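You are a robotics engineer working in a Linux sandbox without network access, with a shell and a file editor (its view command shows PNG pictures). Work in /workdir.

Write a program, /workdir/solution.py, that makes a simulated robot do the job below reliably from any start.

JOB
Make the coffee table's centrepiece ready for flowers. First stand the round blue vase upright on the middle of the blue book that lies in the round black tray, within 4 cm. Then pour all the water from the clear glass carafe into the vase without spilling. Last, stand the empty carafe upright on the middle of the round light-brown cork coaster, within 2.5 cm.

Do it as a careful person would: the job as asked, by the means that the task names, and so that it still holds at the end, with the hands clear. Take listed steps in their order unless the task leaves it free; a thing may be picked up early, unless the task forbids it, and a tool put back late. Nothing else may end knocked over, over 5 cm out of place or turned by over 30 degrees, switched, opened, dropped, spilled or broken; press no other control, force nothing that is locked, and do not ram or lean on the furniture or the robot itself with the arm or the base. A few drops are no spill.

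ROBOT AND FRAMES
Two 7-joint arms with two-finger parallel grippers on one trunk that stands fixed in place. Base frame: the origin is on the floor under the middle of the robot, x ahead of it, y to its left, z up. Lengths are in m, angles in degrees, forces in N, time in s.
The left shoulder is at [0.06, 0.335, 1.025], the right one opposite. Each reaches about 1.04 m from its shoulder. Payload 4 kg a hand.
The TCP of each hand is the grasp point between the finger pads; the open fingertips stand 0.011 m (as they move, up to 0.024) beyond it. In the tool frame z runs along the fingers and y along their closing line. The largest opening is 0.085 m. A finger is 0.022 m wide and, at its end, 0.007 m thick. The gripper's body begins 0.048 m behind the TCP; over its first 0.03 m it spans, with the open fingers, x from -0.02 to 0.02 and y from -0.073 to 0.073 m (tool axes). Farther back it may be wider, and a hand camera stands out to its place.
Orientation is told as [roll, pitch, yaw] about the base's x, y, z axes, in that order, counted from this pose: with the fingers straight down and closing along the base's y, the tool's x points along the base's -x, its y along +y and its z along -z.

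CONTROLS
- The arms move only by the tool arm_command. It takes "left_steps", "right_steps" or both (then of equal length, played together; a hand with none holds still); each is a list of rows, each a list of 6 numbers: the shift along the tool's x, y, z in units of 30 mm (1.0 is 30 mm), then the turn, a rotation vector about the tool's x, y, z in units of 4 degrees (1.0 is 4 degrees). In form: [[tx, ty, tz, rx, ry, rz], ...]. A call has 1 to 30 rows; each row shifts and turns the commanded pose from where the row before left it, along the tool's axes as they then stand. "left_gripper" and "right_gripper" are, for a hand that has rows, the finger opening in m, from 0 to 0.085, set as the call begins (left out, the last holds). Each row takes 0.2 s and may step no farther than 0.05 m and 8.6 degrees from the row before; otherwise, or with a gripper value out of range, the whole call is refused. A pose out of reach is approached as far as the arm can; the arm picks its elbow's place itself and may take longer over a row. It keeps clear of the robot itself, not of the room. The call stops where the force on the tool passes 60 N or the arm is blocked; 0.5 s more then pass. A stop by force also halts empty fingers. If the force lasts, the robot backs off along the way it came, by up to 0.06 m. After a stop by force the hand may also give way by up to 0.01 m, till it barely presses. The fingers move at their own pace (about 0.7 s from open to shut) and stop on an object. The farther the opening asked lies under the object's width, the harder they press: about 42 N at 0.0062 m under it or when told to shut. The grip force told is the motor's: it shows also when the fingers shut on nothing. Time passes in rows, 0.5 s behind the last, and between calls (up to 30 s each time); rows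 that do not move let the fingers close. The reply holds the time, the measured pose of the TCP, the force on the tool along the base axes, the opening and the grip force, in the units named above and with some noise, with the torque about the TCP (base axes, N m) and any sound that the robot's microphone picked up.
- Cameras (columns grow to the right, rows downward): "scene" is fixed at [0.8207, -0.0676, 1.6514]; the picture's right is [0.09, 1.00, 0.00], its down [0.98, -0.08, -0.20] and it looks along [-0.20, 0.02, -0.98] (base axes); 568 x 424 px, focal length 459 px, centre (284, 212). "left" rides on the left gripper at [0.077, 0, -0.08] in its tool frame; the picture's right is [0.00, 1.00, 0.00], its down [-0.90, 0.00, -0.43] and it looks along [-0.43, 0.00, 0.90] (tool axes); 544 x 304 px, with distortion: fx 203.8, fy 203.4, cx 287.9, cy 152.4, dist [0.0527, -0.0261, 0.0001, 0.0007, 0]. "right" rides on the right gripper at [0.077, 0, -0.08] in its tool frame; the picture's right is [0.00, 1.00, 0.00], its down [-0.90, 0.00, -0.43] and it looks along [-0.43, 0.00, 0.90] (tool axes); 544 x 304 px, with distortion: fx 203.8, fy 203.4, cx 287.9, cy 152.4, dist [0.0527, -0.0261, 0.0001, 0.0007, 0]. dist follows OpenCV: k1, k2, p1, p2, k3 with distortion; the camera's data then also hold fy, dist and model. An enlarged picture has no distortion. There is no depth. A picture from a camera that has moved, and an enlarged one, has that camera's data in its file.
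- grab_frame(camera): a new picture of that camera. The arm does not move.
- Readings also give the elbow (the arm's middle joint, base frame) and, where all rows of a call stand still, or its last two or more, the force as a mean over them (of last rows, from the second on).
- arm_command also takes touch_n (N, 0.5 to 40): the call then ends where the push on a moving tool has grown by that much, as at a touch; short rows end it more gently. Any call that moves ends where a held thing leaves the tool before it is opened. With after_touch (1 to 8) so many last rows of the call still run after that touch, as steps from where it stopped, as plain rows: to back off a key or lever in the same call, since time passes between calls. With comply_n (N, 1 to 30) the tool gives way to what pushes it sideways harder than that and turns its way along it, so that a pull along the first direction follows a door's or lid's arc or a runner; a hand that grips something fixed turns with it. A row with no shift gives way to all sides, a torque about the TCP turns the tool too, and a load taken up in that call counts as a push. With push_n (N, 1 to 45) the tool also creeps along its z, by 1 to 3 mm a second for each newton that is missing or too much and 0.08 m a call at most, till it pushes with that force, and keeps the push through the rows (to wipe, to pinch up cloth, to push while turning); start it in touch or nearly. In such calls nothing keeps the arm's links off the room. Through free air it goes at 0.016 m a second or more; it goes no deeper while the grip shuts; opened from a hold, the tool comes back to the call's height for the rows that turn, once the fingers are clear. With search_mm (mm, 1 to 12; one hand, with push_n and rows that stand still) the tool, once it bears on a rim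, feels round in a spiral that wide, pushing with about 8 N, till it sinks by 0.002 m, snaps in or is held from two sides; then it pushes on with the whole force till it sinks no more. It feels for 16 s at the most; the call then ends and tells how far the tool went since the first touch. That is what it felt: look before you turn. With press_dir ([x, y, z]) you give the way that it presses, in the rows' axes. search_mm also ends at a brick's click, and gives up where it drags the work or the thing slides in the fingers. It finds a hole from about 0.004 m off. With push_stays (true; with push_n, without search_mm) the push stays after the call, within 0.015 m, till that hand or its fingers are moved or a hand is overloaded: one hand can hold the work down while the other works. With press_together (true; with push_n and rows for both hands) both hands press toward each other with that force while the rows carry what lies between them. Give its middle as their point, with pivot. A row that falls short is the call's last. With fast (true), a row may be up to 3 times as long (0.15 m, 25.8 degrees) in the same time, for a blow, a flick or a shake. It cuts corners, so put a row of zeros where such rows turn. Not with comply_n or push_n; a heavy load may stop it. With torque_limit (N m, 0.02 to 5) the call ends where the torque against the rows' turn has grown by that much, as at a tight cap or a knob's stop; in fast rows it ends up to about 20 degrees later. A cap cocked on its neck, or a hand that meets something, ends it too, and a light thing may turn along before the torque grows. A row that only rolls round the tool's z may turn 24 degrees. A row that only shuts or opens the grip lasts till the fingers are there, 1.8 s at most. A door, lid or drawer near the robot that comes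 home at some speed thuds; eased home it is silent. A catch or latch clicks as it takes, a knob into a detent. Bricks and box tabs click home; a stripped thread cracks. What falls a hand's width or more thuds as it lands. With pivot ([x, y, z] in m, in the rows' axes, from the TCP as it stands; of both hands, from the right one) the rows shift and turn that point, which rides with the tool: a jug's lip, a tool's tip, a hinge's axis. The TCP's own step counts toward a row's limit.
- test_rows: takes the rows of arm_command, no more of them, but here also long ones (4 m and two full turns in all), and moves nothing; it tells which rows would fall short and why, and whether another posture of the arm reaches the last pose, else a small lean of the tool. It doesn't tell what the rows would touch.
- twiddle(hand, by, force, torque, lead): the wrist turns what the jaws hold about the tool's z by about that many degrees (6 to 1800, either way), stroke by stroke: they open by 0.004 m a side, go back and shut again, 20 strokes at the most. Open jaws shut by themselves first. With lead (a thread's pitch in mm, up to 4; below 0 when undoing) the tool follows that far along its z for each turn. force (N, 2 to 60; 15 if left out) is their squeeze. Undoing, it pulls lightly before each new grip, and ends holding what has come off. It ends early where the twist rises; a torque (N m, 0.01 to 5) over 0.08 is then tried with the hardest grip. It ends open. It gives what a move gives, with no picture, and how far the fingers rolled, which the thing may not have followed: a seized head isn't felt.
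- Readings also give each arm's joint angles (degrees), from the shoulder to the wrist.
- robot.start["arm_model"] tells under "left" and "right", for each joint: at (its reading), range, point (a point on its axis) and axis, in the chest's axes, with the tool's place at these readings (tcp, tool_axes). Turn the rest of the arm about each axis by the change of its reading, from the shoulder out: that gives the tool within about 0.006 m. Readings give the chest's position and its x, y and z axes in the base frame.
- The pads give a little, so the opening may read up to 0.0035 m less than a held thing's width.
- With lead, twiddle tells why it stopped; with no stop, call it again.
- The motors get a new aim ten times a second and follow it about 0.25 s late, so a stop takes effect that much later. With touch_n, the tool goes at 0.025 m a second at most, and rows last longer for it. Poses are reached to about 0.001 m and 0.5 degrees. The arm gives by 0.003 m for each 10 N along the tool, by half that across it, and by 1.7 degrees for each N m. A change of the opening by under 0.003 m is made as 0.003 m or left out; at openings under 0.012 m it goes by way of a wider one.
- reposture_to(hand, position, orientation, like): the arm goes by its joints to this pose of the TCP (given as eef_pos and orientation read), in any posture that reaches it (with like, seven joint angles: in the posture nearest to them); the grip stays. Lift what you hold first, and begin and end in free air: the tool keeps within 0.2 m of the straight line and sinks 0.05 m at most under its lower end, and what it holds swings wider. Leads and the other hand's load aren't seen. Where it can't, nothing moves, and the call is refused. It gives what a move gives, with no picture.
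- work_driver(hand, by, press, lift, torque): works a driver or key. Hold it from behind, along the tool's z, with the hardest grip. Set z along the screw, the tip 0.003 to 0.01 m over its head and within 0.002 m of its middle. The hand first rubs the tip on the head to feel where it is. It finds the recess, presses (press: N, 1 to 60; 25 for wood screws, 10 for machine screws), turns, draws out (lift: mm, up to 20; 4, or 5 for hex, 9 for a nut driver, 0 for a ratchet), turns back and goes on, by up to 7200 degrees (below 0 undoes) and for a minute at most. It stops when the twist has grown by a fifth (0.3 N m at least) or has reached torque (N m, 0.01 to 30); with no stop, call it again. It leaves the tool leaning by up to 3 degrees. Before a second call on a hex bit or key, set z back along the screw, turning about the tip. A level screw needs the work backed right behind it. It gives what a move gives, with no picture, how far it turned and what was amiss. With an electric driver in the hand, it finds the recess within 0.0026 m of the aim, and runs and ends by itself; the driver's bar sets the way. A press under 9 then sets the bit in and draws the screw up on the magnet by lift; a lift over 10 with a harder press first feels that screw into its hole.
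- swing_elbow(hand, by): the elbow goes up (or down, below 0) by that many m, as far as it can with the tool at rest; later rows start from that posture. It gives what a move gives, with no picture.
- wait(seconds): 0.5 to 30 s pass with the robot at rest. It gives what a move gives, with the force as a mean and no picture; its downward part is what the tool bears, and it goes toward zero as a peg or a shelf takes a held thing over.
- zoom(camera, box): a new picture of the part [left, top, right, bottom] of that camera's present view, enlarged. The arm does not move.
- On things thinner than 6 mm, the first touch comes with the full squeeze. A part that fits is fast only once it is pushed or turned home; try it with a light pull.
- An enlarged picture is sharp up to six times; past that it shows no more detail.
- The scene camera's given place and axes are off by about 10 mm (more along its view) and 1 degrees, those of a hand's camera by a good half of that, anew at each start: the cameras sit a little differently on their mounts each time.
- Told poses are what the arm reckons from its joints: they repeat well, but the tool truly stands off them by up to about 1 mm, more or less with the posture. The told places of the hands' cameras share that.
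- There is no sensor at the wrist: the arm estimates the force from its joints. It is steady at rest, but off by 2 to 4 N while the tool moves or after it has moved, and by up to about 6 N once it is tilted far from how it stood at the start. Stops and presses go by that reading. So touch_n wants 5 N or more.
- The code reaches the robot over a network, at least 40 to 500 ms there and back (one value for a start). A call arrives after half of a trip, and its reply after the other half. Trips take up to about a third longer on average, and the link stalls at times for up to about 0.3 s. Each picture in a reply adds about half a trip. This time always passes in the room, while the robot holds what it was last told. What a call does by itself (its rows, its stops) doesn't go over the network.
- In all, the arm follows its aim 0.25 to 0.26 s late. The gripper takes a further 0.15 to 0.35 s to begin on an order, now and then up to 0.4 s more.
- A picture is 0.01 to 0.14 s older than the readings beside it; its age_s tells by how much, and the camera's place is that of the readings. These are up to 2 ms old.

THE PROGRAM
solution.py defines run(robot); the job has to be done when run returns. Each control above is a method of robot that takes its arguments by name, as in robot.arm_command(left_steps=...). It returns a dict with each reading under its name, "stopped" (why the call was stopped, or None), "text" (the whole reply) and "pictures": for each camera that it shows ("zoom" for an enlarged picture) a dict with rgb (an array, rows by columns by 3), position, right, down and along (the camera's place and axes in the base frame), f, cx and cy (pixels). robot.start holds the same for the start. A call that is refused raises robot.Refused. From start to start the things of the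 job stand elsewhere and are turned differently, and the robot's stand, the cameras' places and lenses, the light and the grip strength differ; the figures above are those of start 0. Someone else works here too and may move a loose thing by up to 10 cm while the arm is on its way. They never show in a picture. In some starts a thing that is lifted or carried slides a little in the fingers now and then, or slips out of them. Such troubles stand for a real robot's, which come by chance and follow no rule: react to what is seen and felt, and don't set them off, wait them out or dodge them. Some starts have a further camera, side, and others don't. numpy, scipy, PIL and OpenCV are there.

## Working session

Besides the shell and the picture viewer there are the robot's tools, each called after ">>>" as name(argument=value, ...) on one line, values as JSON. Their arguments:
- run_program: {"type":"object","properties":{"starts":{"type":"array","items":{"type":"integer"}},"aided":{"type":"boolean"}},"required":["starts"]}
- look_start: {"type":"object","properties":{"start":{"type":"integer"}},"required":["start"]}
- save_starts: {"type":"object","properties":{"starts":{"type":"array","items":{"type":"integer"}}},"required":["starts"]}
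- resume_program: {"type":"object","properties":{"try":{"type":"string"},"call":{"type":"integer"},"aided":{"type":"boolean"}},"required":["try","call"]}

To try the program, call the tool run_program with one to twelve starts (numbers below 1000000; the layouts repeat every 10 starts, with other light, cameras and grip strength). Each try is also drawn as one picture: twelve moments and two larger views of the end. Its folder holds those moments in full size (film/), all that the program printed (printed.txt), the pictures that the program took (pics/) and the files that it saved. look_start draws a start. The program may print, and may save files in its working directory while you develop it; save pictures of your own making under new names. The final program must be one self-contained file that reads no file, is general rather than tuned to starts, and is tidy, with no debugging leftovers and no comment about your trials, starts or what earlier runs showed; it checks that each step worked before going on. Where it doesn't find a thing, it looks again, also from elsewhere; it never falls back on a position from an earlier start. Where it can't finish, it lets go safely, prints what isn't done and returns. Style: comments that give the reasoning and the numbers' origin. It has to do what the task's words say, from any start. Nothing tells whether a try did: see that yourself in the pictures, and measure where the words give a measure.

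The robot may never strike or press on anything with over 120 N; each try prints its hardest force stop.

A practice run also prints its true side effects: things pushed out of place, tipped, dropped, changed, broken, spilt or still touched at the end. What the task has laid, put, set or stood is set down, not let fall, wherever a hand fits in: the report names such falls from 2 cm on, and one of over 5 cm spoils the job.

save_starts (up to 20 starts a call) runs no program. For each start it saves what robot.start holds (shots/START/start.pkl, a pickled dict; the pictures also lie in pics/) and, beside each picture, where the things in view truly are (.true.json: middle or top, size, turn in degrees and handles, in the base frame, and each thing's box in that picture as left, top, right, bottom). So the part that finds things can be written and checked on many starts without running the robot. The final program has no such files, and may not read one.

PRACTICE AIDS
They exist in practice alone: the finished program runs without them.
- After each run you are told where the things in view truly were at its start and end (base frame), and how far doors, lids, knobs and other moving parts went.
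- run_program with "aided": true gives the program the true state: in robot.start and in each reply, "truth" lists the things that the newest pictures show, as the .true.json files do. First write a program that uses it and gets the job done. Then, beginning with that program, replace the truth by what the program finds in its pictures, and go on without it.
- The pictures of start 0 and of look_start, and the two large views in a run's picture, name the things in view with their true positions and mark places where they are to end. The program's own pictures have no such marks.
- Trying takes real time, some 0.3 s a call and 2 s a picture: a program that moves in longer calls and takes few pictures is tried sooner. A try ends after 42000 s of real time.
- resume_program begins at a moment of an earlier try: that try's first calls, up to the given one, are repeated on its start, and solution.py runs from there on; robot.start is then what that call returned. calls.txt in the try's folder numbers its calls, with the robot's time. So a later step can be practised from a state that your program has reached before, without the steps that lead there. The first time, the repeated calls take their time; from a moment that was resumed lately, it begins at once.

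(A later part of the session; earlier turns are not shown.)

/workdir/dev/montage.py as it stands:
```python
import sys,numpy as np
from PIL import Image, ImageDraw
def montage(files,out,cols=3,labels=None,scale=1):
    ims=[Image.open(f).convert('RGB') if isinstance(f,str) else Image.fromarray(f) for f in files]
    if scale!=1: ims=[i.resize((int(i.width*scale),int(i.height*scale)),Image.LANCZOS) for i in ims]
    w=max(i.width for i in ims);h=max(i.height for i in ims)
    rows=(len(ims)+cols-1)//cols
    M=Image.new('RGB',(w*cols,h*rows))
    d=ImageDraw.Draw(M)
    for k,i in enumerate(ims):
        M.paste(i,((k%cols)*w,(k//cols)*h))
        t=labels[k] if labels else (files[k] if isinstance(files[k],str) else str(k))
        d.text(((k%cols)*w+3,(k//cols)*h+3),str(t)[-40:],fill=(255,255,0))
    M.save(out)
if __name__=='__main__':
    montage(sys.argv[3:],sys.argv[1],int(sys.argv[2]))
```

View /workdir/dev/m1.png

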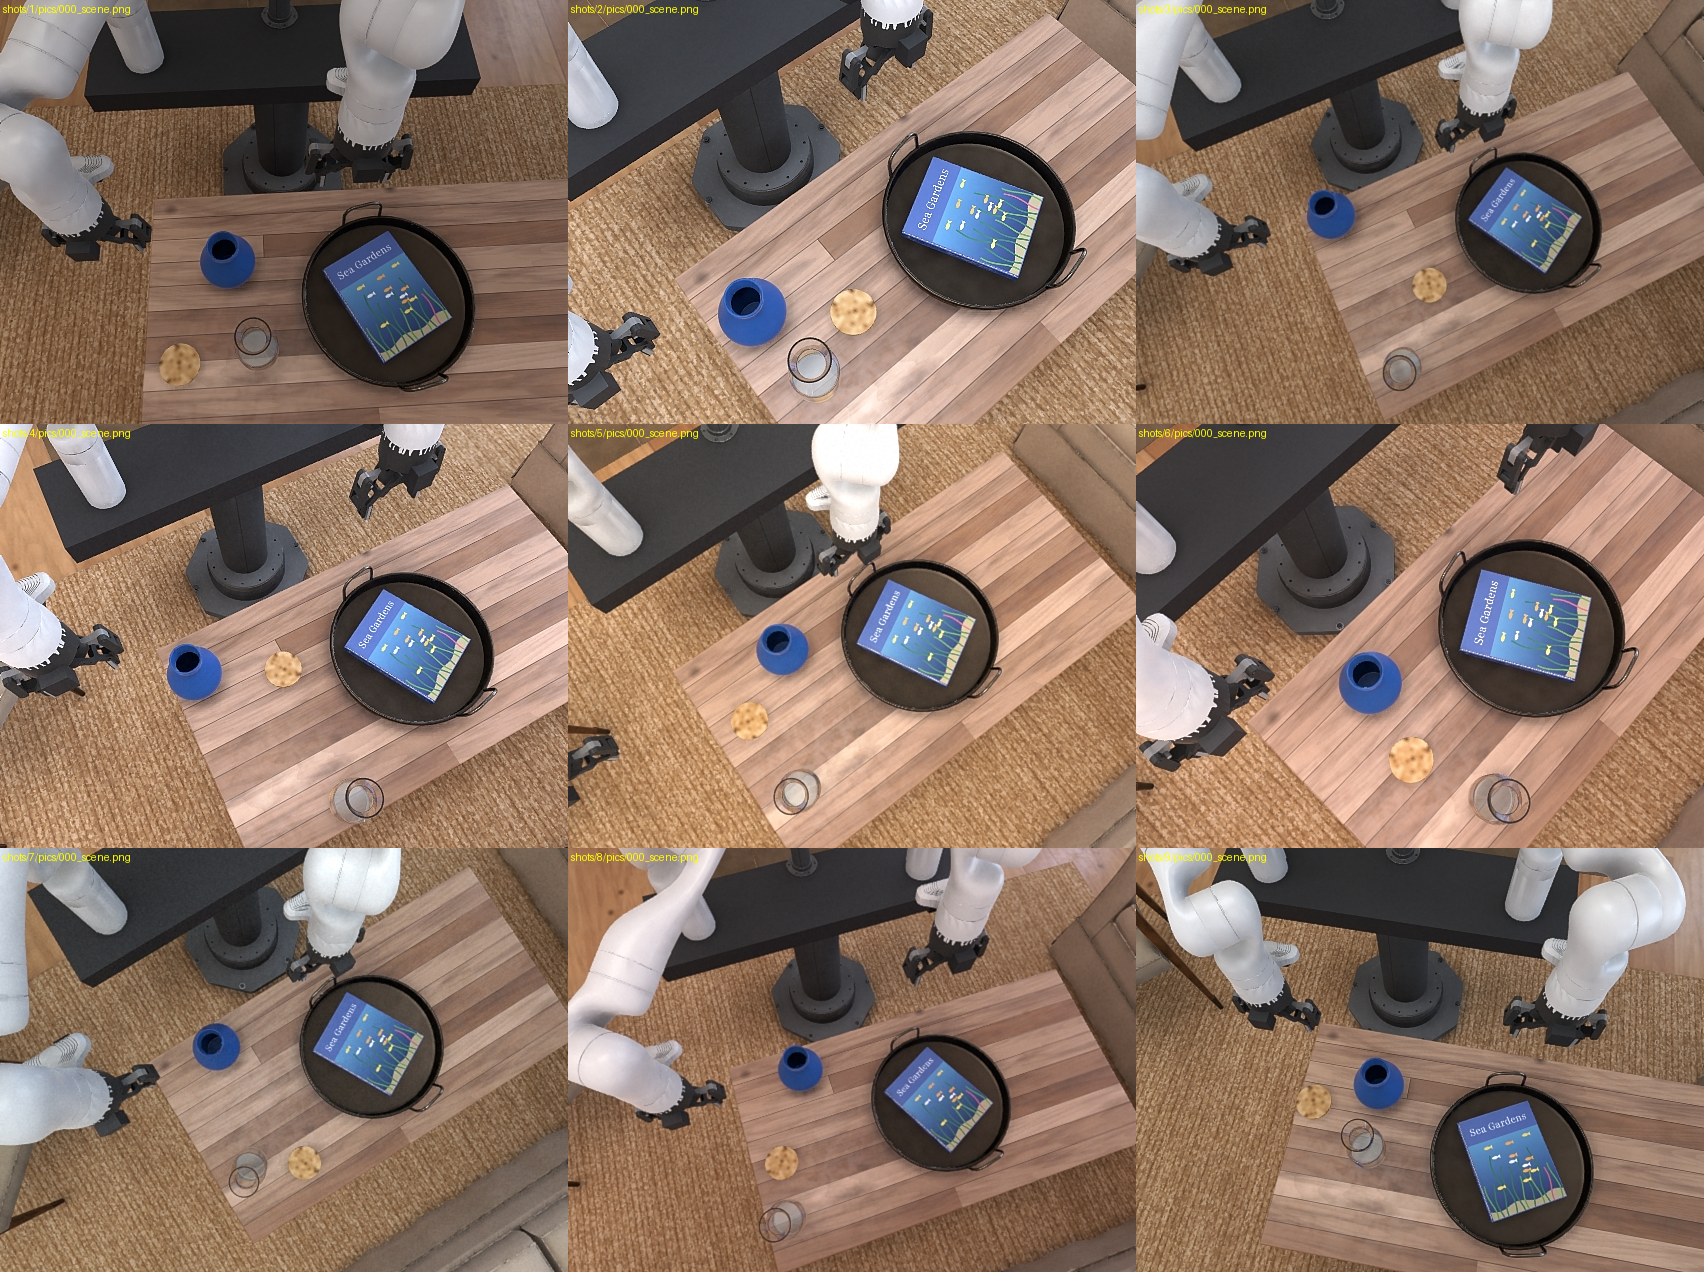

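View /workdir/dev/m2.png

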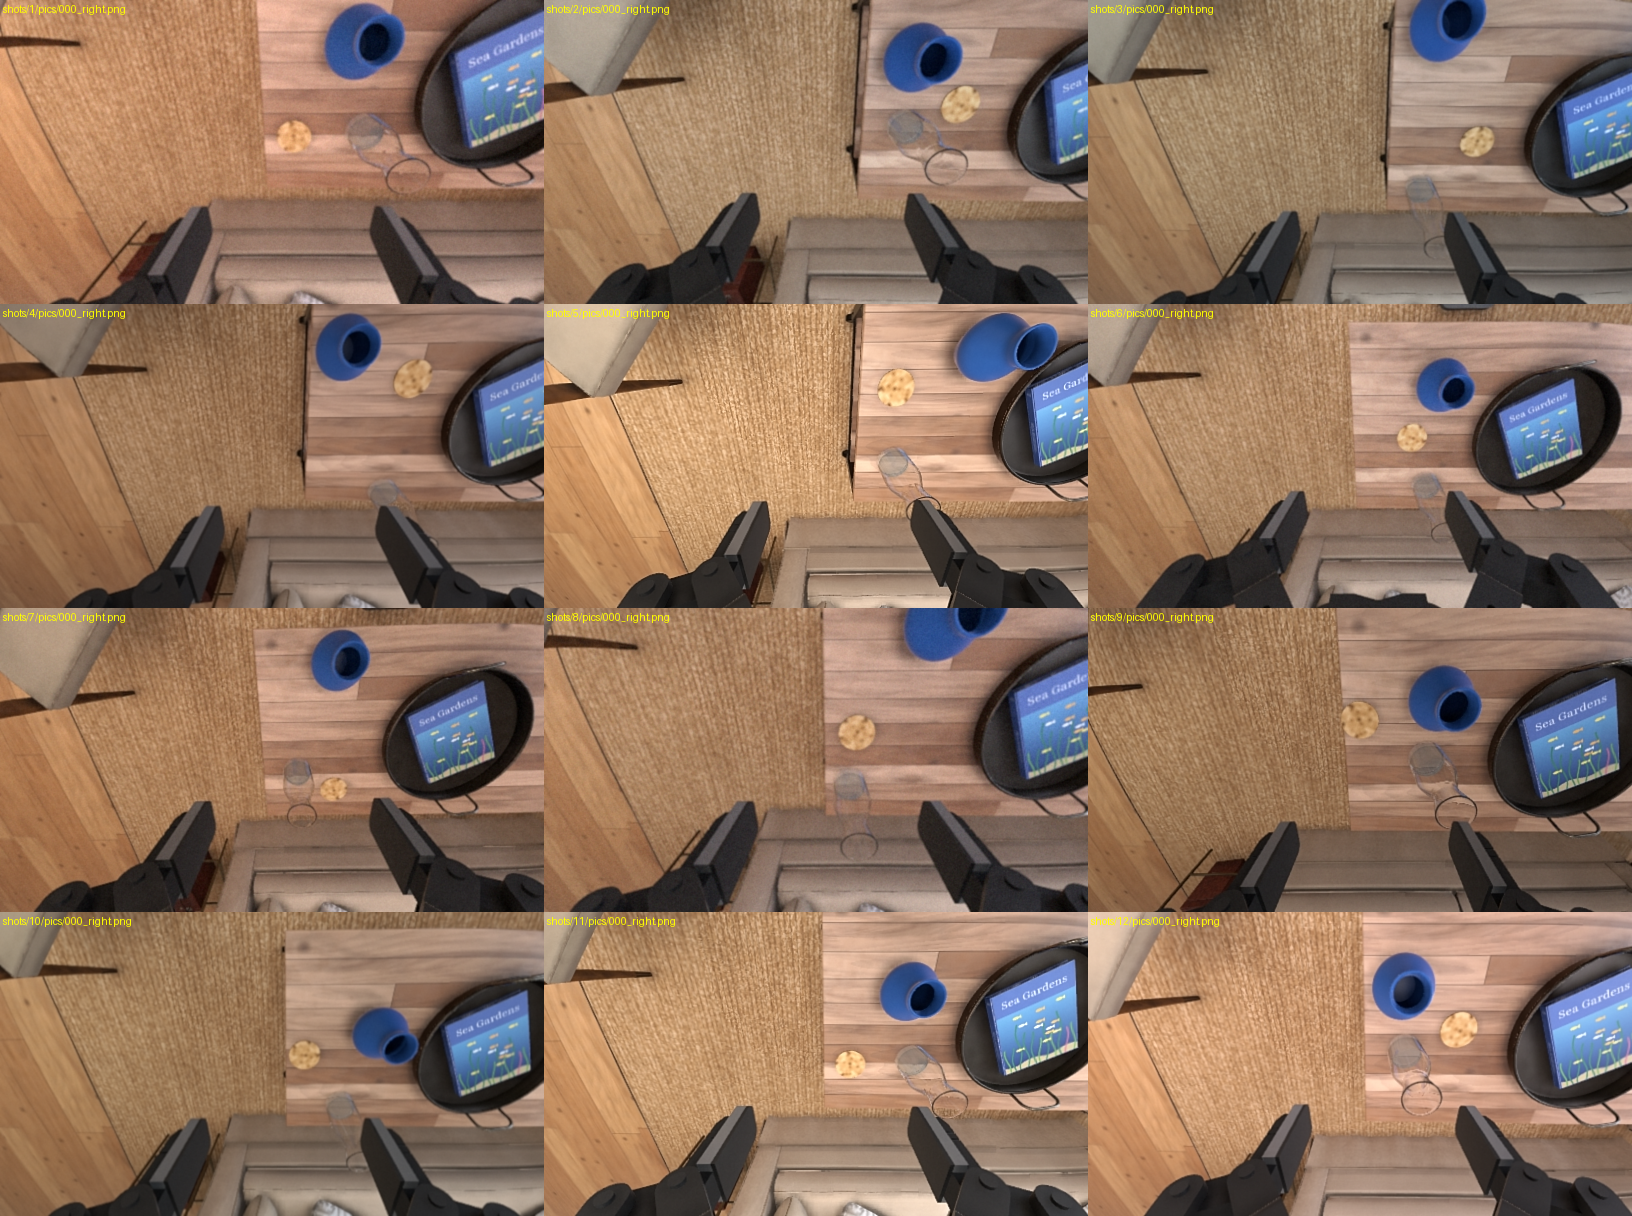

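View /workdir/dev/m3.png

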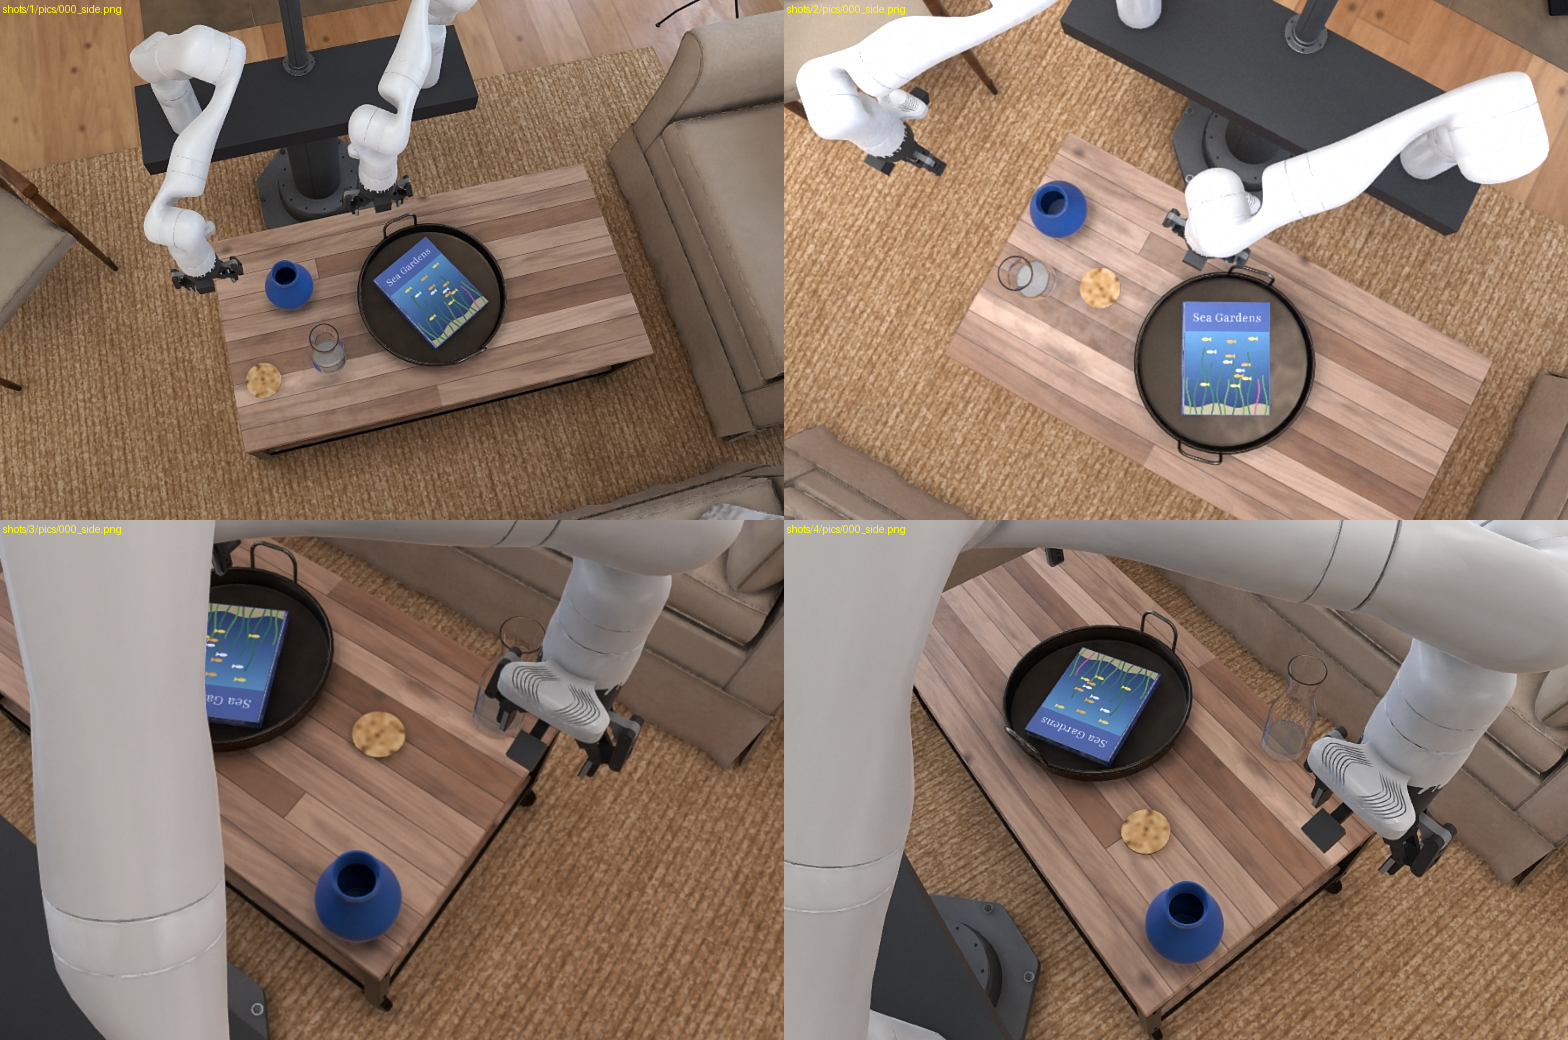

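```bash
cd /workdir; cat > dev/lib0.py <<'E'
import numpy as np, cv2, pickle
from scipy.spatial.transform import Rotation as Rot
R0=np.diag([-1.,1,-1])
def rot_of(rpy): return Rot.from_euler('xyz',rpy,degrees=True).as_matrix()@R0
def rpy_of(R): return Rot.from_matrix(R@R0).as_euler('xyz',degrees=True)
def unit(v): v=np.asarray(v,float); return v/np.linalg.norm(v)
def rotv(axis,deg): return Rot.from_rotvec(unit(axis)*np.radians(deg)).as_matrix()
CAM_P=np.array([0.077,0,-0.08]); CAM_R=np.array([[0,1,0],[-0.9025,0,-0.4307],[-0.4307,0,0.9025]]).T
def look_pose(eye,target,up):
    a=unit(np.asarray(target)-eye); r=unit(np.cross(a,up)); d=np.cross(a,r)
    R=np.array([r,d,a]).T@CAM_R.T
    R=Rot.from_matrix(R).as_matrix()
    return np.asarray(eye)-R@CAM_P,R
class Bot:
    def __init__(s,robot): s.r=robot; s.last=robot.start; s.n=0
    def pose(s,h): return np.array(s.last[h+'_eef_pos']),rot_of(s.last[h+'_orientation'])
    def rows(s,h,way,step=0.04,ang=7):
        p,R=s.pose(h); rows=[]
        for q,Q in way:
            rv=Rot.from_matrix(R.T@Q).as_rotvec()
            n=max(1,int(np.ceil(max(np.linalg.norm(q-p)/step,np.degrees(np.linalg.norm(rv))/ang))))
            d=(q-p)/n
            for i in range(n):
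                rows.append([float(x) for x in (*(R.T@d/0.03),*(np.degrees(rv)/n/4))])
                R=R@Rot.from_rotvec(rv/n).as_matrix()
            p=np.asarray(q)
        return rows
    def go(s,h,way,step=0.04,ang=7,grip=None,**kw):
        rows=s.rows(h,way,step,ang)
        for i in range(0,len(rows),30):
            a={h+'_steps':rows[i:i+30]}
            if grip is not None and i==0: a[h+'_gripper']=grip
            s.last=s.r.arm_command(**a,**kw)
            if s.last['stopped']: print('stopped',s.last['stopped']); break
        p,R=s.pose(h)
        print('t',s.last['time'],'go err',np.round(p-way[-1][0],4),round(np.degrees(Rot.from_matrix(R.T@way[-1][1]).magnitude()),2),'F',s.last[h+'_contact_force'],'T',s.last[h+'_torque'],'w',s.last[h+'_width'],s.last[h+'_finger_force'],s.last[h+'_joint angles'])
        return s.last
    def save(s,name,r):
        pickle.dump(r,open(f'{s.n:02d}_{name}.pkl','wb')); s.n+=1
def truth(r):
    t=r['truth']
    if isinstance(t,dict): t=t.get('things',t)
    return {x['name']:x for x in t}
E
cat > dev/e1.py <<'E'
def run(robot):
    b=Bot(robot); print(robot.start['truth']); T=truth(robot.start)
    c=np.array(T['carafe']['centre']); v=np.array(T['round vase']['centre'])
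    h='right'
    for name,o,zz in (('carafe',c,0.60),('vase',v,0.58)):
        tgt=np.array([o[0],o[1],zz]); eye=tgt+[0,-0.30,0.0]
        p,R=look_pose(eye,tgt,[0,0,1])
        t=robot.test_rows(right_steps=b.rows(h,[(p+[0,0,0.2],R),(p,R)],1,100)); print(t)
        if name=='carafe':
            r=robot.reposture_to(hand=h,position=list(p+[0,0,0.25]),orientation=list(rpy_of(R))); b.last=r; print(r['text'])
        r=b.go(h,[(p,R)]); print(r['text'],r.keys(),r['pictures'].keys())
        r=robot.grab_frame(camera='right'); b.save(name,r); print(r['text'],r.keys())
        r=robot.zoom(camera='right',box=[188,70,388,290]); b.save(name+'z',r); print(r['text'])
        r=robot.zoom(camera='right',box=[238,85,338,185]); b.save(name+'zz',r)
    r=robot.zoom(camera='scene',box=[210,300,300,390]); b.save('scenez',r)
E
cat dev/lib0.py dev/e1.py > solution.py
```

```text
(no output)
```

>>> run_program(starts=[1], aided=true)

```text
start 1: the program crashed; ended at 0 s after 2 calls; force stops 0; side effects: none; picture: runs/002_start1/film.png
truly, at the start (base frame, m): round vase middle [0.504, -0.16, 0.525], turned 120.0 degrees; hardback book middle [0.595, 0.235, 0.446], turned 28.0 degrees; carafe middle [0.716, -0.093, 0.555], turned 74.0 degrees; coaster middle [0.737, -0.287, 0.433], turned 140.0 degrees
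truly, at the end (base frame, m): round vase middle [0.504, -0.16, 0.525], turned 120.0 degrees; hardback book middle [0.595, 0.235, 0.446], turned 28.0 degrees; carafe middle [0.716, -0.093, 0.555], turned 74.0 degrees; coaster middle [0.737, -0.287, 0.433], turned 140.0 degrees
[{'name': 'round vase', 'centre': [0.504, -0.16, 0.525], 'size': [0.138, 0.136, 0.19], 'yaw': 120.0, 'tilt': 0, 'foot_top_z': [0.43, 0.62]}, {'name': 'hardback book', 'centre': [0.595, 0.235, 0.446], 'size': [0.27, 0.21, 0.022], 'yaw': 28.0, 'tilt': 0, 'foot_top_z': [0.435, 0.457]}, {'name': 'carafe', 'centre': [0.716, -0.093, 0.555], 'size': [0.098, 0.098, 0.25], 'yaw': 74.0, 'tilt': 0, 'foot_top_z': [0.43, 0.68]}, {'name': 'coaster', 'centre': [0.737, -0.287, 0.433], 'size': [0.1, 0.1, 0.006], 'yaw': 140.0, 'tilt': 0, 'foot_top_z': [0.43, 0.436]}]
{'stopped': None, 'text': 'right hand would fall short: row 1, 2, 3 (row 1: joint 6, 7 at its end (1 is at the shoulder); short by 0.037 m and 26.0 degrees; no clear posture reaches the last pose from here)', 'right hand would fall short': 'row 1, 2, 3 (row 1: joint 6, 7 at its end (1 is at the shoulder); short by 0.037 m and 26.0 degrees; no clear posture reaches the last pose from here)', 'truth': [{'name': 'round vase', 'centre': [0.504, -0.16, 0.525], 'size': [0.138, 0.136, 0.19], 'yaw': 120.0, 'tilt': 0, 'foot_top_z': [0.43, 0.62]}, {'name': 'hardback book', 'centre': [0.595, 0.235, 0.446], 'size': [0.27, 0.21, 0.022], 'yaw': 28.0, 'tilt': 0, 'foot_top_z': [0.435, 0.457]}, {'name': 'carafe', 'centre': [0.716, -0.093, 0.555], 'size': [0.098, 0.098, 0.25], 'yaw': 74.0, 'tilt': 0, 'foot_top_z': [0.43, 0.68]}, {'name': 'coaster', 'centre': [0.737, -0.287, 0.433], 'size': [0.1, 0.1, 0.006], 'yaw': 140.0, 'tilt': 0, 'foot_top_z': [0.43, 0.436]}], 'pictures':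 {}}
Traceback (most recent call last):
  File "solution.py", line 53, in run
    r=robot.reposture_to(hand=h,position=list(p+[0,0,0.25]),orientation=list(rpy_of(R))); b.last=r; print(r['text'])
Refused: it found no way there; nothing moved
```

```bash
cd /workdir; cat > dev/kin.py <<'E'
import numpy as np
from scipy.spatial.transform import Rotation as Rot
class Kin:
    def __init__(s,start,h):
        m=start['arm_model'][h]
        C=np.array(start['chest axes']).T; c=np.array(start['chest position'])
        s.at=np.radians(m['at']); s.lim=np.radians(m['range'])
        s.P=np.array(m['point'])@C.T+c; A=np.array(m['axis'])@C.T; s.A=A/np.linalg.norm(A,axis=1)[:,None]
        s.tcp=C@m['tcp']+c; s.R=Rot.from_matrix(C@np.array(m['tool_axes']).T).as_matrix()
        s.K=[np.array([[0,-a[2],a[1]],[a[2],0,-a[0]],[-a[1],a[0],0]]) for a in s.A]; s.K2=[k@k for k in s.K]
    def fk(s,q):
        R=np.eye(3);t=np.zeros(3);P=np.zeros((7,3));A=np.zeros((7,3))
        for i in range(7):
            P[i]=R@s.P[i]+t;A[i]=R@s.A[i]
            d=q[i]-s.at[i]
            R=R@(np.eye(3)+np.sin(d)*s.K[i]+(1-np.cos(d))*s.K2[i]); t=P[i]-R@s.P[i]
        return R@s.tcp+t,R@s.R,P,A
    def ik(s,p,R,q,it=60,m=0.0):
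        q=np.array(q,float)
        for _ in range(it):
            x,X,P,A=s.fk(q)
            e=np.r_[p-x,0.3*Rot.from_matrix(R@X.T).as_rotvec()]
            if np.linalg.norm(e)<3e-4: return q,True
            J=np.vstack([np.cross(A,x-P).T,0.3*A.T])
            dq=J.T@np.linalg.solve(J@J.T+1e-4*np.eye(6),e)
            dq*=min(1,0.3/np.abs(dq).max())
            q=np.clip(q+dq,s.lim[:,0]+m,s.lim[:,1]-m)
        return q,False
E
cat > dev/t1.py <<'E'
import sys; sys.path.insert(0,'dev')
from lib0 import *; from kin import *
st=pickle.load(open('shots/1/start.pkl','rb'))
k=Kin(st,'right')
print(np.linalg.norm(np.diff(np.vstack([k.P[[1,3,5]],k.tcp]),axis=0),axis=1))
rng=np.random.default_rng(0)
for h in ('right','left'):
  k=Kin(st,h)
  for o,zz in (([0.716,-0.093],0.6),([0.504,-0.16],0.56)):
    for az in range(-150,151,30):
      for el in (0,15):
        tgt=np.r_[o,zz]; d=np.array([np.cos(np.radians(az))*np.cos(np.radians(el)),np.sin(np.radians(az))*np.cos(np.radians(el)),-np.sin(np.radians(el))])
        p,R=look_pose(tgt-0.28*d,tgt,[0,0,1])
        sol=[]
        for i in range(8):
            q,ok=k.ik(p,R,k.at+rng.normal(0,1,7)*[.3,.3,.3,.3,1,1,2])
            if ok: sol.append(q)
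        if sol: print(h,o,az,el,np.degrees(min(sol,key=lambda q:abs(q[5]))).round())
for s in range(20):
    st=pickle.load(open(f'shots/{s}/start.pkl','rb')); print(s,st['left_eef_pos'],st['right_eef_pos'],st['left_joint angles'],st['right_joint angles'],st['chest position'])
E
python3 dev/t1.py
```

```text
[0.42086043 0.31441821 0.30950002]
right [0.716, -0.093] -30 15 [  78.  123.   51.   31.   35.   85. -140.]
right [0.716, -0.093] 30 15 [  -9.  117.   -6.   90. -132.  116. -156.]
right [0.504, -0.16] -30 15 [ 111.  125.   41.   56.   16.   84. -151.]
right [0.504, -0.16] 60 15 [ -35.  120.   17.   71.  -89.  116. -167.]
left [0.716, -0.093] -60 15 [ -9. 113. -14.  63.  75. -87.   1.]
left [0.716, -0.093] -30 15 [ 66. 119.  27.  83. 130.  99. 146.]
left [0.716, -0.093] 0 15 [  69.  113.    2.   54.  112.   94. -169.]
left [0.504, -0.16] -90 15 [-11. 122. -23.  46. -66.  87. 163.]
left [0.504, -0.16] -30 15 [ 87. 121.   2.  80. 117. 109. 160.]
left [0.504, -0.16] 0 15 [  96.  122.    5.   32.   85.   99. -154.]
0 [0.5302, 0.1208, 1.0025] [0.5652, -0.3276, 0.9153] [2.1, 35.4, -39.9, 73.4, 22.3, 78.8, 139.1] [36.2, 46.8, 67.1, 87.4, -44.0, 75.4, -144.1] [0.0002, -0.0, 1.0247]
1 [0.537, 0.0811, 1.0018] [0.596, -0.3026, 0.916] [14.4, 35.6, -24.8, 68.0, 14.4, 79.3, 142.3] [31.8, 45.5, 55.4, 80.0, -37.6, 73.9, -154.4] [0.0002, -0.0001, 1.0249]
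2 [0.4591, 0.0219, 0.9629] [0.5627, -0.4994, 0.9213] [26.3, 31.7, -18.5, 80.9, 10.3, 69.1, 134.1] [3.8, 39.7, 40.3, 80.7, -26.3, 69.0, -140.7] [0.0, -0.0001, 1.0248]
3 [0.5345, 0.1006, 0.9443] [0.5525, -0.3691, 0.9389] [10.8, 37.0, -26.5, 77.5, 16.7, 69.4, 141.5] [31.7, 42.4, 65.2, 87.7, -39.2, 75.2, -141.9] [-0.0001, -0.0001, 1.0249]
4 [0.5368, 0.0853, 1.0018] [0.5718, -0.4578, 0.971] [13.2, 35.5, -26.1, 68.6, 15.1, 79.2, 142.1] [15.4, 40.8, 56.2, 76.7, -33.5, 79.6, -140.2] [0.0, -0.0, 1.0249]
5 [0.4598, 0.0194, 0.8995] [0.5224, -0.5414, 0.9472] [29.0, 35.4, -14.2, 86.6, 9.5, 59.2, 134.4] [-3.0, 34.5, 36.5, 83.1, -21.1, 69.4, -137.9] [-0.0, -0.0001, 1.0247]
6 [0.5281, 0.1281, 0.998] [0.4936, -0.3871, 0.9985] [6.3, 32.6, -29.5, 75.2, 15.9, 76.2, 144.3] [26.6, 24.6, 50.2, 92.3, -19.6, 72.2, -153.0] [0.0001, 0.0002, 1.0248]
7 [0.4595, -0.0086, 0.9256] [0.4942, -0.4208, 1.002] [32.8, 35.6, -12.5, 80.3, 8.0, 64.9, 133.6] [25.8, 27.6, 57.8, 90.7, -23.9, 75.1, -144.6] [-0.0, 0.0, 1.0247]
8 [0.5278, 0.1309, 1.0024] [0.6073, -0.3897, 0.897] [2.5, 33.7, -36.2, 74.9, 19.5, 77.6, 141.6] [23.6, 50.7, 60.8, 78.3, -44.2, 76.0, -141.9] [0.0001, 0.0001, 1.0249]
9 [0.5171, 0.3544, 0.9897] [0.5326, -0.1069, 0.895] [34.2, 31.3, 60.0, 89.5, -27.7, 75.3, -150.8] [8.8, 40.0, -28.4, 82.9, 20.2, 62.1, 139.1] [0.0, -0.0001, 1.0248]
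10 [0.5325, 0.1072, 0.933] [0.5459, -0.404, 0.9618] [9.2, 37.3, -27.8, 79.6, 17.8, 67.4, 141.1] [22.2, 35.4, 52.4, 85.5, -28.6, 73.3, -146.6] [-0.0003, 0.0001, 1.0247]
11 [0.513, 0.1789, 0.9802] [0.5207, -0.3496, 0.9678] [-4.7, 30.8, -37.1, 84.2, 19.0, 71.3, 145.4] [39.3, 38.9, 72.2, 91.7, -38.0, 77.5, -142.4] [-0.0002, -0.0001, 1.0248]
12 [0.5373, 0.0824, 1.0019] [0.5307, -0.373, 0.9029] [12.4, 36.1, -28.5, 68.1, 16.6, 79.6, 140.8] [28.0, 38.5, 54.4, 95.1, -34.1, 64.5, -144.2] [-0.0001, 0.0001, 1.0249]
13 [0.5325, 0.1139, 1.0021] [0.5339, -0.3284, 0.926] [6.7, 34.3, -32.3, 72.5, 18.0, 78.1, 141.8] [-37.7, 49.1, -71.9, 90.0, 47.7, 76.5, 139.7] [0.0, 0.0001, 1.0247]
14 [0.538, 0.0789, 1.0024] [0.5195, -0.4109, 0.9439] [14.9, 35.7, -24.3, 67.7, 14.1, 79.4, 142.3] [25.0, 34.9, 56.9, 92.8, -30.8, 69.3, -141.7] [-0.0, 0.0001, 1.0248]
15 [0.4593, 0.0242, 0.9256] [0.5338, -0.5303, 0.9468] [26.9, 33.6, -16.9, 84.9, 10.5, 63.1, 134.1] [-1.5, 35.3, 36.8, 81.8, -21.6, 70.0, -139.4] [0.0, 0.0001, 1.0249]
16 [0.4571, 0.0473, 0.9262] [0.5306, -0.3342, 0.9399] [24.2, 31.8, -17.5, 88.1, 10.3, 61.8, 135.9] [38.9, 40.7, 68.1, 92.5, -39.1, 73.9, -144.1] [-0.0001, 0.0001, 1.0247]
17 [0.4565, 0.0536, 0.9199] [0.5049, -0.5596, 0.9911] [23.6, 31.7, -17.3, 89.6, 10.4, 60.4, 136.3] [-5.1, 31.2, 37.3, 79.9, -18.9, 75.2, -136.7] [0.0, -0.0001, 1.0248]
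18 [0.456, 0.062, 0.91] [0.4831, -0.4486, 1.0022] [20.0, 32.4, -21.6, 91.4, 13.3, 58.7, 134.4] [19.2, 25.2, 52.0, 91.4, -20.5, 73.4, -144.0] [0.0002, -0.0, 1.0248]
19 [0.5489, 0.3033, 0.9731] [0.5314, -0.1131, 0.9559] [36.6, 36.2, 57.8, 84.9, -31.0, 76.0, -156.3] [7.1, 36.2, -30.9, 78.0, 18.7, 70.8, 140.8] [-0.0001, 0.0, 1.0246]
```

```bash
cd /workdir; cat > dev/t1.py <<'E'
import sys; sys.path.insert(0,'dev')
from lib0 import *; from kin import *
st=pickle.load(open('shots/0/start.pkl','rb'))
rng=np.random.default_rng(0)
for h in ('right',):
  k=Kin(st,h)
  for o,zz in (([0.909,-0.22],0.6),([0.629,-0.159],0.58)):
    for az in range(-30,91,15):
      for el in (0,):
        tgt=np.r_[o,zz]; d=np.array([np.cos(np.radians(az))*np.cos(np.radians(el)),np.sin(np.radians(az))*np.cos(np.radians(el)),-np.sin(np.radians(el))])
        p,R=look_pose(tgt-0.24*d,tgt,[0,0,-1])
        sol=[]
        for i in range(8):
            q,ok=k.ik(p,R,k.at+rng.normal(0,1,7)*[.3,.3,.3,.3,1,1,2])
            if ok: sol.append(q)
        if sol: print(h,o,az,el,np.degrees(min(sol,key=lambda q:abs(q[1]))).round())
E
python3 dev/t1.py
cat > dev/e1.py <<'E'
def run(robot):
    b=Bot(robot); T=truth(robot.start)
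    c=np.array(T['carafe']['centre']); v=np.array(T['round vase']['centre'])
    h='right'
    for name,o,zz,az in (('carafe',c,0.61,20),('vase',v,0.59,30)):
        tgt=np.array([o[0],o[1],zz]); d=np.array([np.cos(np.radians(az)),np.sin(np.radians(az)),0]); eye=tgt-0.27*d
        p,R=look_pose(eye,tgt,[0,0,-1])
        if name=='carafe':
            r=robot.reposture_to(hand=h,position=list(p+[0,0,0.25]),orientation=list(rpy_of(R)),like=[0,60,0,90,0,-40,-90]); b.last=r; print(r['text'])
        else:
            p0,R0_=b.pose(h); b.go(h,[(p0+[0,0,0.17],R0_),(p+[0,0,0.17],R)])
        r=b.go(h,[(p,R)]); print(r['text'],r.keys(),r['pictures'].keys())
        r=robot.grab_frame(camera='right'); b.save(name,r); print(r['text'],r.keys())
        r=robot.zoom(camera='right',box=[178,80,398,304]); b.save(name+'z',r); print(r['text'],{k:(v if k!='rgb' else v.shape) for k,v in r['pictures']['zoom'].items()})
        r=robot.zoom(camera='right',box=[228,85,348,205]); b.save(name+'zz',r)
    r=robot.zoom(camera='scene',box=[180,295,270,385]); b.save('scenez',r)
    r=robot.grab_frame(camera='scene')
    r=robot.grab_frame(camera='left')
E
cat dev/lib0.py dev/e1.py > solution.py
```

```text
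right [0.909, -0.22] -30 0 [  39.   89.   14.   61.  -93.  -46. -146.]
right [0.909, -0.22] -15 0 [  32.   84.   10.   82.  -50.  -48. -175.]
right [0.909, -0.22] 0 0 [  12.   82.   -3.   92.  -14.  -60. -175.]
right [0.909, -0.22] 15 0 [  -0.   82.   -1.   92. -164.   59.   -1.]
right [0.909, -0.22] 30 0 [   6.   87.   28.   82. -144.   70.  -32.]
right [0.909, -0.22] 45 0 [  -8.   90.   22.   61. -116.   67.  -40.]
right [0.909, -0.22] 60 0 [-20. 107.  27.   7. -97.  74. -71.]
right [0.629, -0.159] -30 0 [ 48.  87. -17.  92. 100.  81.   4.]
right [0.629, -0.159] -15 0 [  28.   97.  -34.  110.  -48. -107. -175.]
right [0.629, -0.159] 0 0 [  21.  100.  -24.  123.  -26. -113. -175.]
right [0.629, -0.159] 15 0 [  14.  100.   -5.  129.   -0. -113. -175.]
right [0.629, -0.159] 30 0 [   1.   96.    9.  126.   30. -105. -168.]
right [0.629, -0.159] 45 0 [ -31.   89.   -7.  114.   63.  -66. -154.]
right [0.629, -0.159] 60 0 [ -16.   86.   15.   98. -102.   80.    0.]
right [0.629, -0.159] 75 0 [-23.  87.   6.  76. -77.  74. -17.]
right [0.629, -0.159] 90 0 [-14.  96.  26.  47. -82.  96. -31.]
```

>>> run_program(starts=[0], aided=true)

```text
start 0: the program ran to its end; ended at 15 s after 13 calls; force stops 0; side effects: none; picture: runs/003_start0/film.png
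truly, at the start (base frame, m): round vase middle [0.629, -0.159, 0.525], turned -14.0 degrees; hardback book middle [0.695, 0.2, 0.446], turned 28.0 degrees; carafe middle [0.909, -0.22, 0.555], turned 162.0 degrees; coaster middle [0.722, -0.349, 0.433], turned 41.0 degrees
truly, at the end (base frame, m): round vase middle [0.629, -0.159, 0.525], turned -14.0 degrees; hardback book middle [0.695, 0.2, 0.446], turned 28.0 degrees; carafe middle [0.909, -0.22, 0.555], turned 162.0 degrees; coaster middle [0.722, -0.349, 0.433], turned 41.0 degrees
entation', 'right_contact_force', 'right_torque', 'right_width', 'right_finger_force', 'right_joint angles', 'right_elbow', "right joints allow a turn about the tool's z of", 'chest position', 'chest axes', 'truth', 'pictures']) dict_keys([])
taken dict_keys(['stopped', 'text', 'taken', 'truth', 'pictures'])
1.39 times; it has an f, cx and cy of its own {'position': array([ 0.6557, -0.3129,  0.6121]), 'right': array([-0.3426,  0.9395,  0.0017]), 'down': array([-7.e-04, -2.e-03,  1.e+00]), 'along': array([0.9395, 0.3426, 0.0012]), 'f': 283.5, 'cx': 272.0, 'cy': 100.1, 'age_s': 0.022, 'rgb': (307, 544, 3)}
t 13.4 go err [ 0.0281 -0.0037  0.0022] 0.94 F [0.1, 1.1, -2.9] T [-0.14, -0.49, -0.2] w 0.0851 0.1 [-56.1, 92.3, -57.1, 145.0, 8.2, -60.7, -94.9]
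t 14.9 go err [-0.0001 -0.0006 -0.0005] 0.62 F [-1.4, 1.1, -2.2] T [-0.01, -0.59, -0.34] w 0.0851 0.2 [-66.9, 116.3, -37.2, 128.1, 36.8, -50.4, -91.6]
time: 14.9
left_eef_pos: [0.5302, 0.1208, 1.0025]
left_orientation: [0.0, -0.1, 0.0]
left_contact_force: [-1.6, 0.8, 0.9]
left_torque: [-0.18, -0.1, 0.11]
left_width: 0.0851
left_finger_force: 0.1
left_joint angles: [2.1, 35.4, -39.9, 73.4, 22.3, 78.8, 139.1]
left_elbow: [0.3003, 0.328, 1.3699]
right_eef_pos: [0.4863, -0.2419, 0.6245]
right_orientation: [0.0, -65.1, 29.9]
right_contact_force: [-1.4, 1.1, -2.2]
right_torque: [-0.01, -0.59, -0.34]
right_width: 0.0851
right_finger_force: 0.2
right_joint angles: [-66.9, 116.3, -37.2, 128.1, 36.8, -50.4, -91.6]
right_elbow: [0.2031, -0.6811, 0.8421]
right joints allow a turn about the tool's z of: [110.0, -350.0]
chest position: [0.0002, -0.0, 1.0247]
chest axes: [[1.0, 0.0, 0.0], [0.0, 1.0, 0.0], [0.0, 0.0, 1.0]] dict_keys(['stopped', 'text', 'time', 'left_eef_pos', 'left_orientation', 'left_contact_force', 'left_torque', 'left_width', 'left_finger_force', 'left_joint angles', 'left_elbow', 'right_eef_pos', 'right_orientation', 'right_contact_force', 'right_torque', 'right_width', 'right_finger_force', 'right_joint angles', 'right_elbow', "right joints allow a turn about the tool's z of", 'chest position', 'chest axes', 'truth', 'pictures']) dict_keys([])
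taken dict_keys(['stopped', 'text', 'taken', 'truth', 'pictures'])
1.39 times; it has an f, cx and cy of its own {'position': array([ 0.3957, -0.2947,  0.5894]), 'right': array([-0.4971,  0.8676, -0.0012]), 'down': array([-0.009 , -0.0038,  1.    ]), 'along': array([0.8676, 0.4972, 0.0097]), 'f': 283.5, 'cx': 272.0, 'cy': 100.1, 'age_s': 0.029, 'rgb': (307, 544, 3)}
```

```bash
cd /workdir; ls -R runs/003_start0 | head -60; cat runs/003_start0/calls.txt | cut -c1-200; python3 dev/montage.py dev/m1.png 3 runs/003_start0/pics/*.png
```

```text
runs/003_start0:
00_carafe.pkl
01_carafez.pkl
02_carafezz.pkl
03_vase.pkl
04_vasez.pkl
05_vasezz.pkl
06_scenez.pkl
calls.txt
film
film.png
pics
printed.txt
solution.py

runs/003_start0/film:
00_0s.png
01_0s.png
02_6s.png
03_6s.png
04_6s.png
05_13s.png
06_13s.png
07_15s.png
08_15s.png
09_15s.png
10_15s.png
11_15s.png

runs/003_start0/pics:
000_left.json
000_left.png
000_right.json
000_right.png
000_scene.json
000_scene.png
004_right.json
004_right.png
005_zoom.json
005_zoom.png
006_zoom.json
006_zoom.png
010_right.json
010_right.png
011_zoom.json
011_zoom.png
012_zoom.json
012_zoom.png
013_zoom.json
013_zoom.png
014_scene.json
014_scene.png
015_left.json
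015_left.png
1 6.3 s reposture_to
2 9.0 s arm_command
3 9.1 s grab_frame
4 9.2 s zoom
5 9.2 s zoom
6 13.4 s arm_command
7 14.9 s arm_command
8 15.0 s grab_frame
9 15.0 s zoom
10 15.1 s zoom
11 15.2 s zoom
12 15.2 s grab_frame
13 15.3 s grab_frame
```

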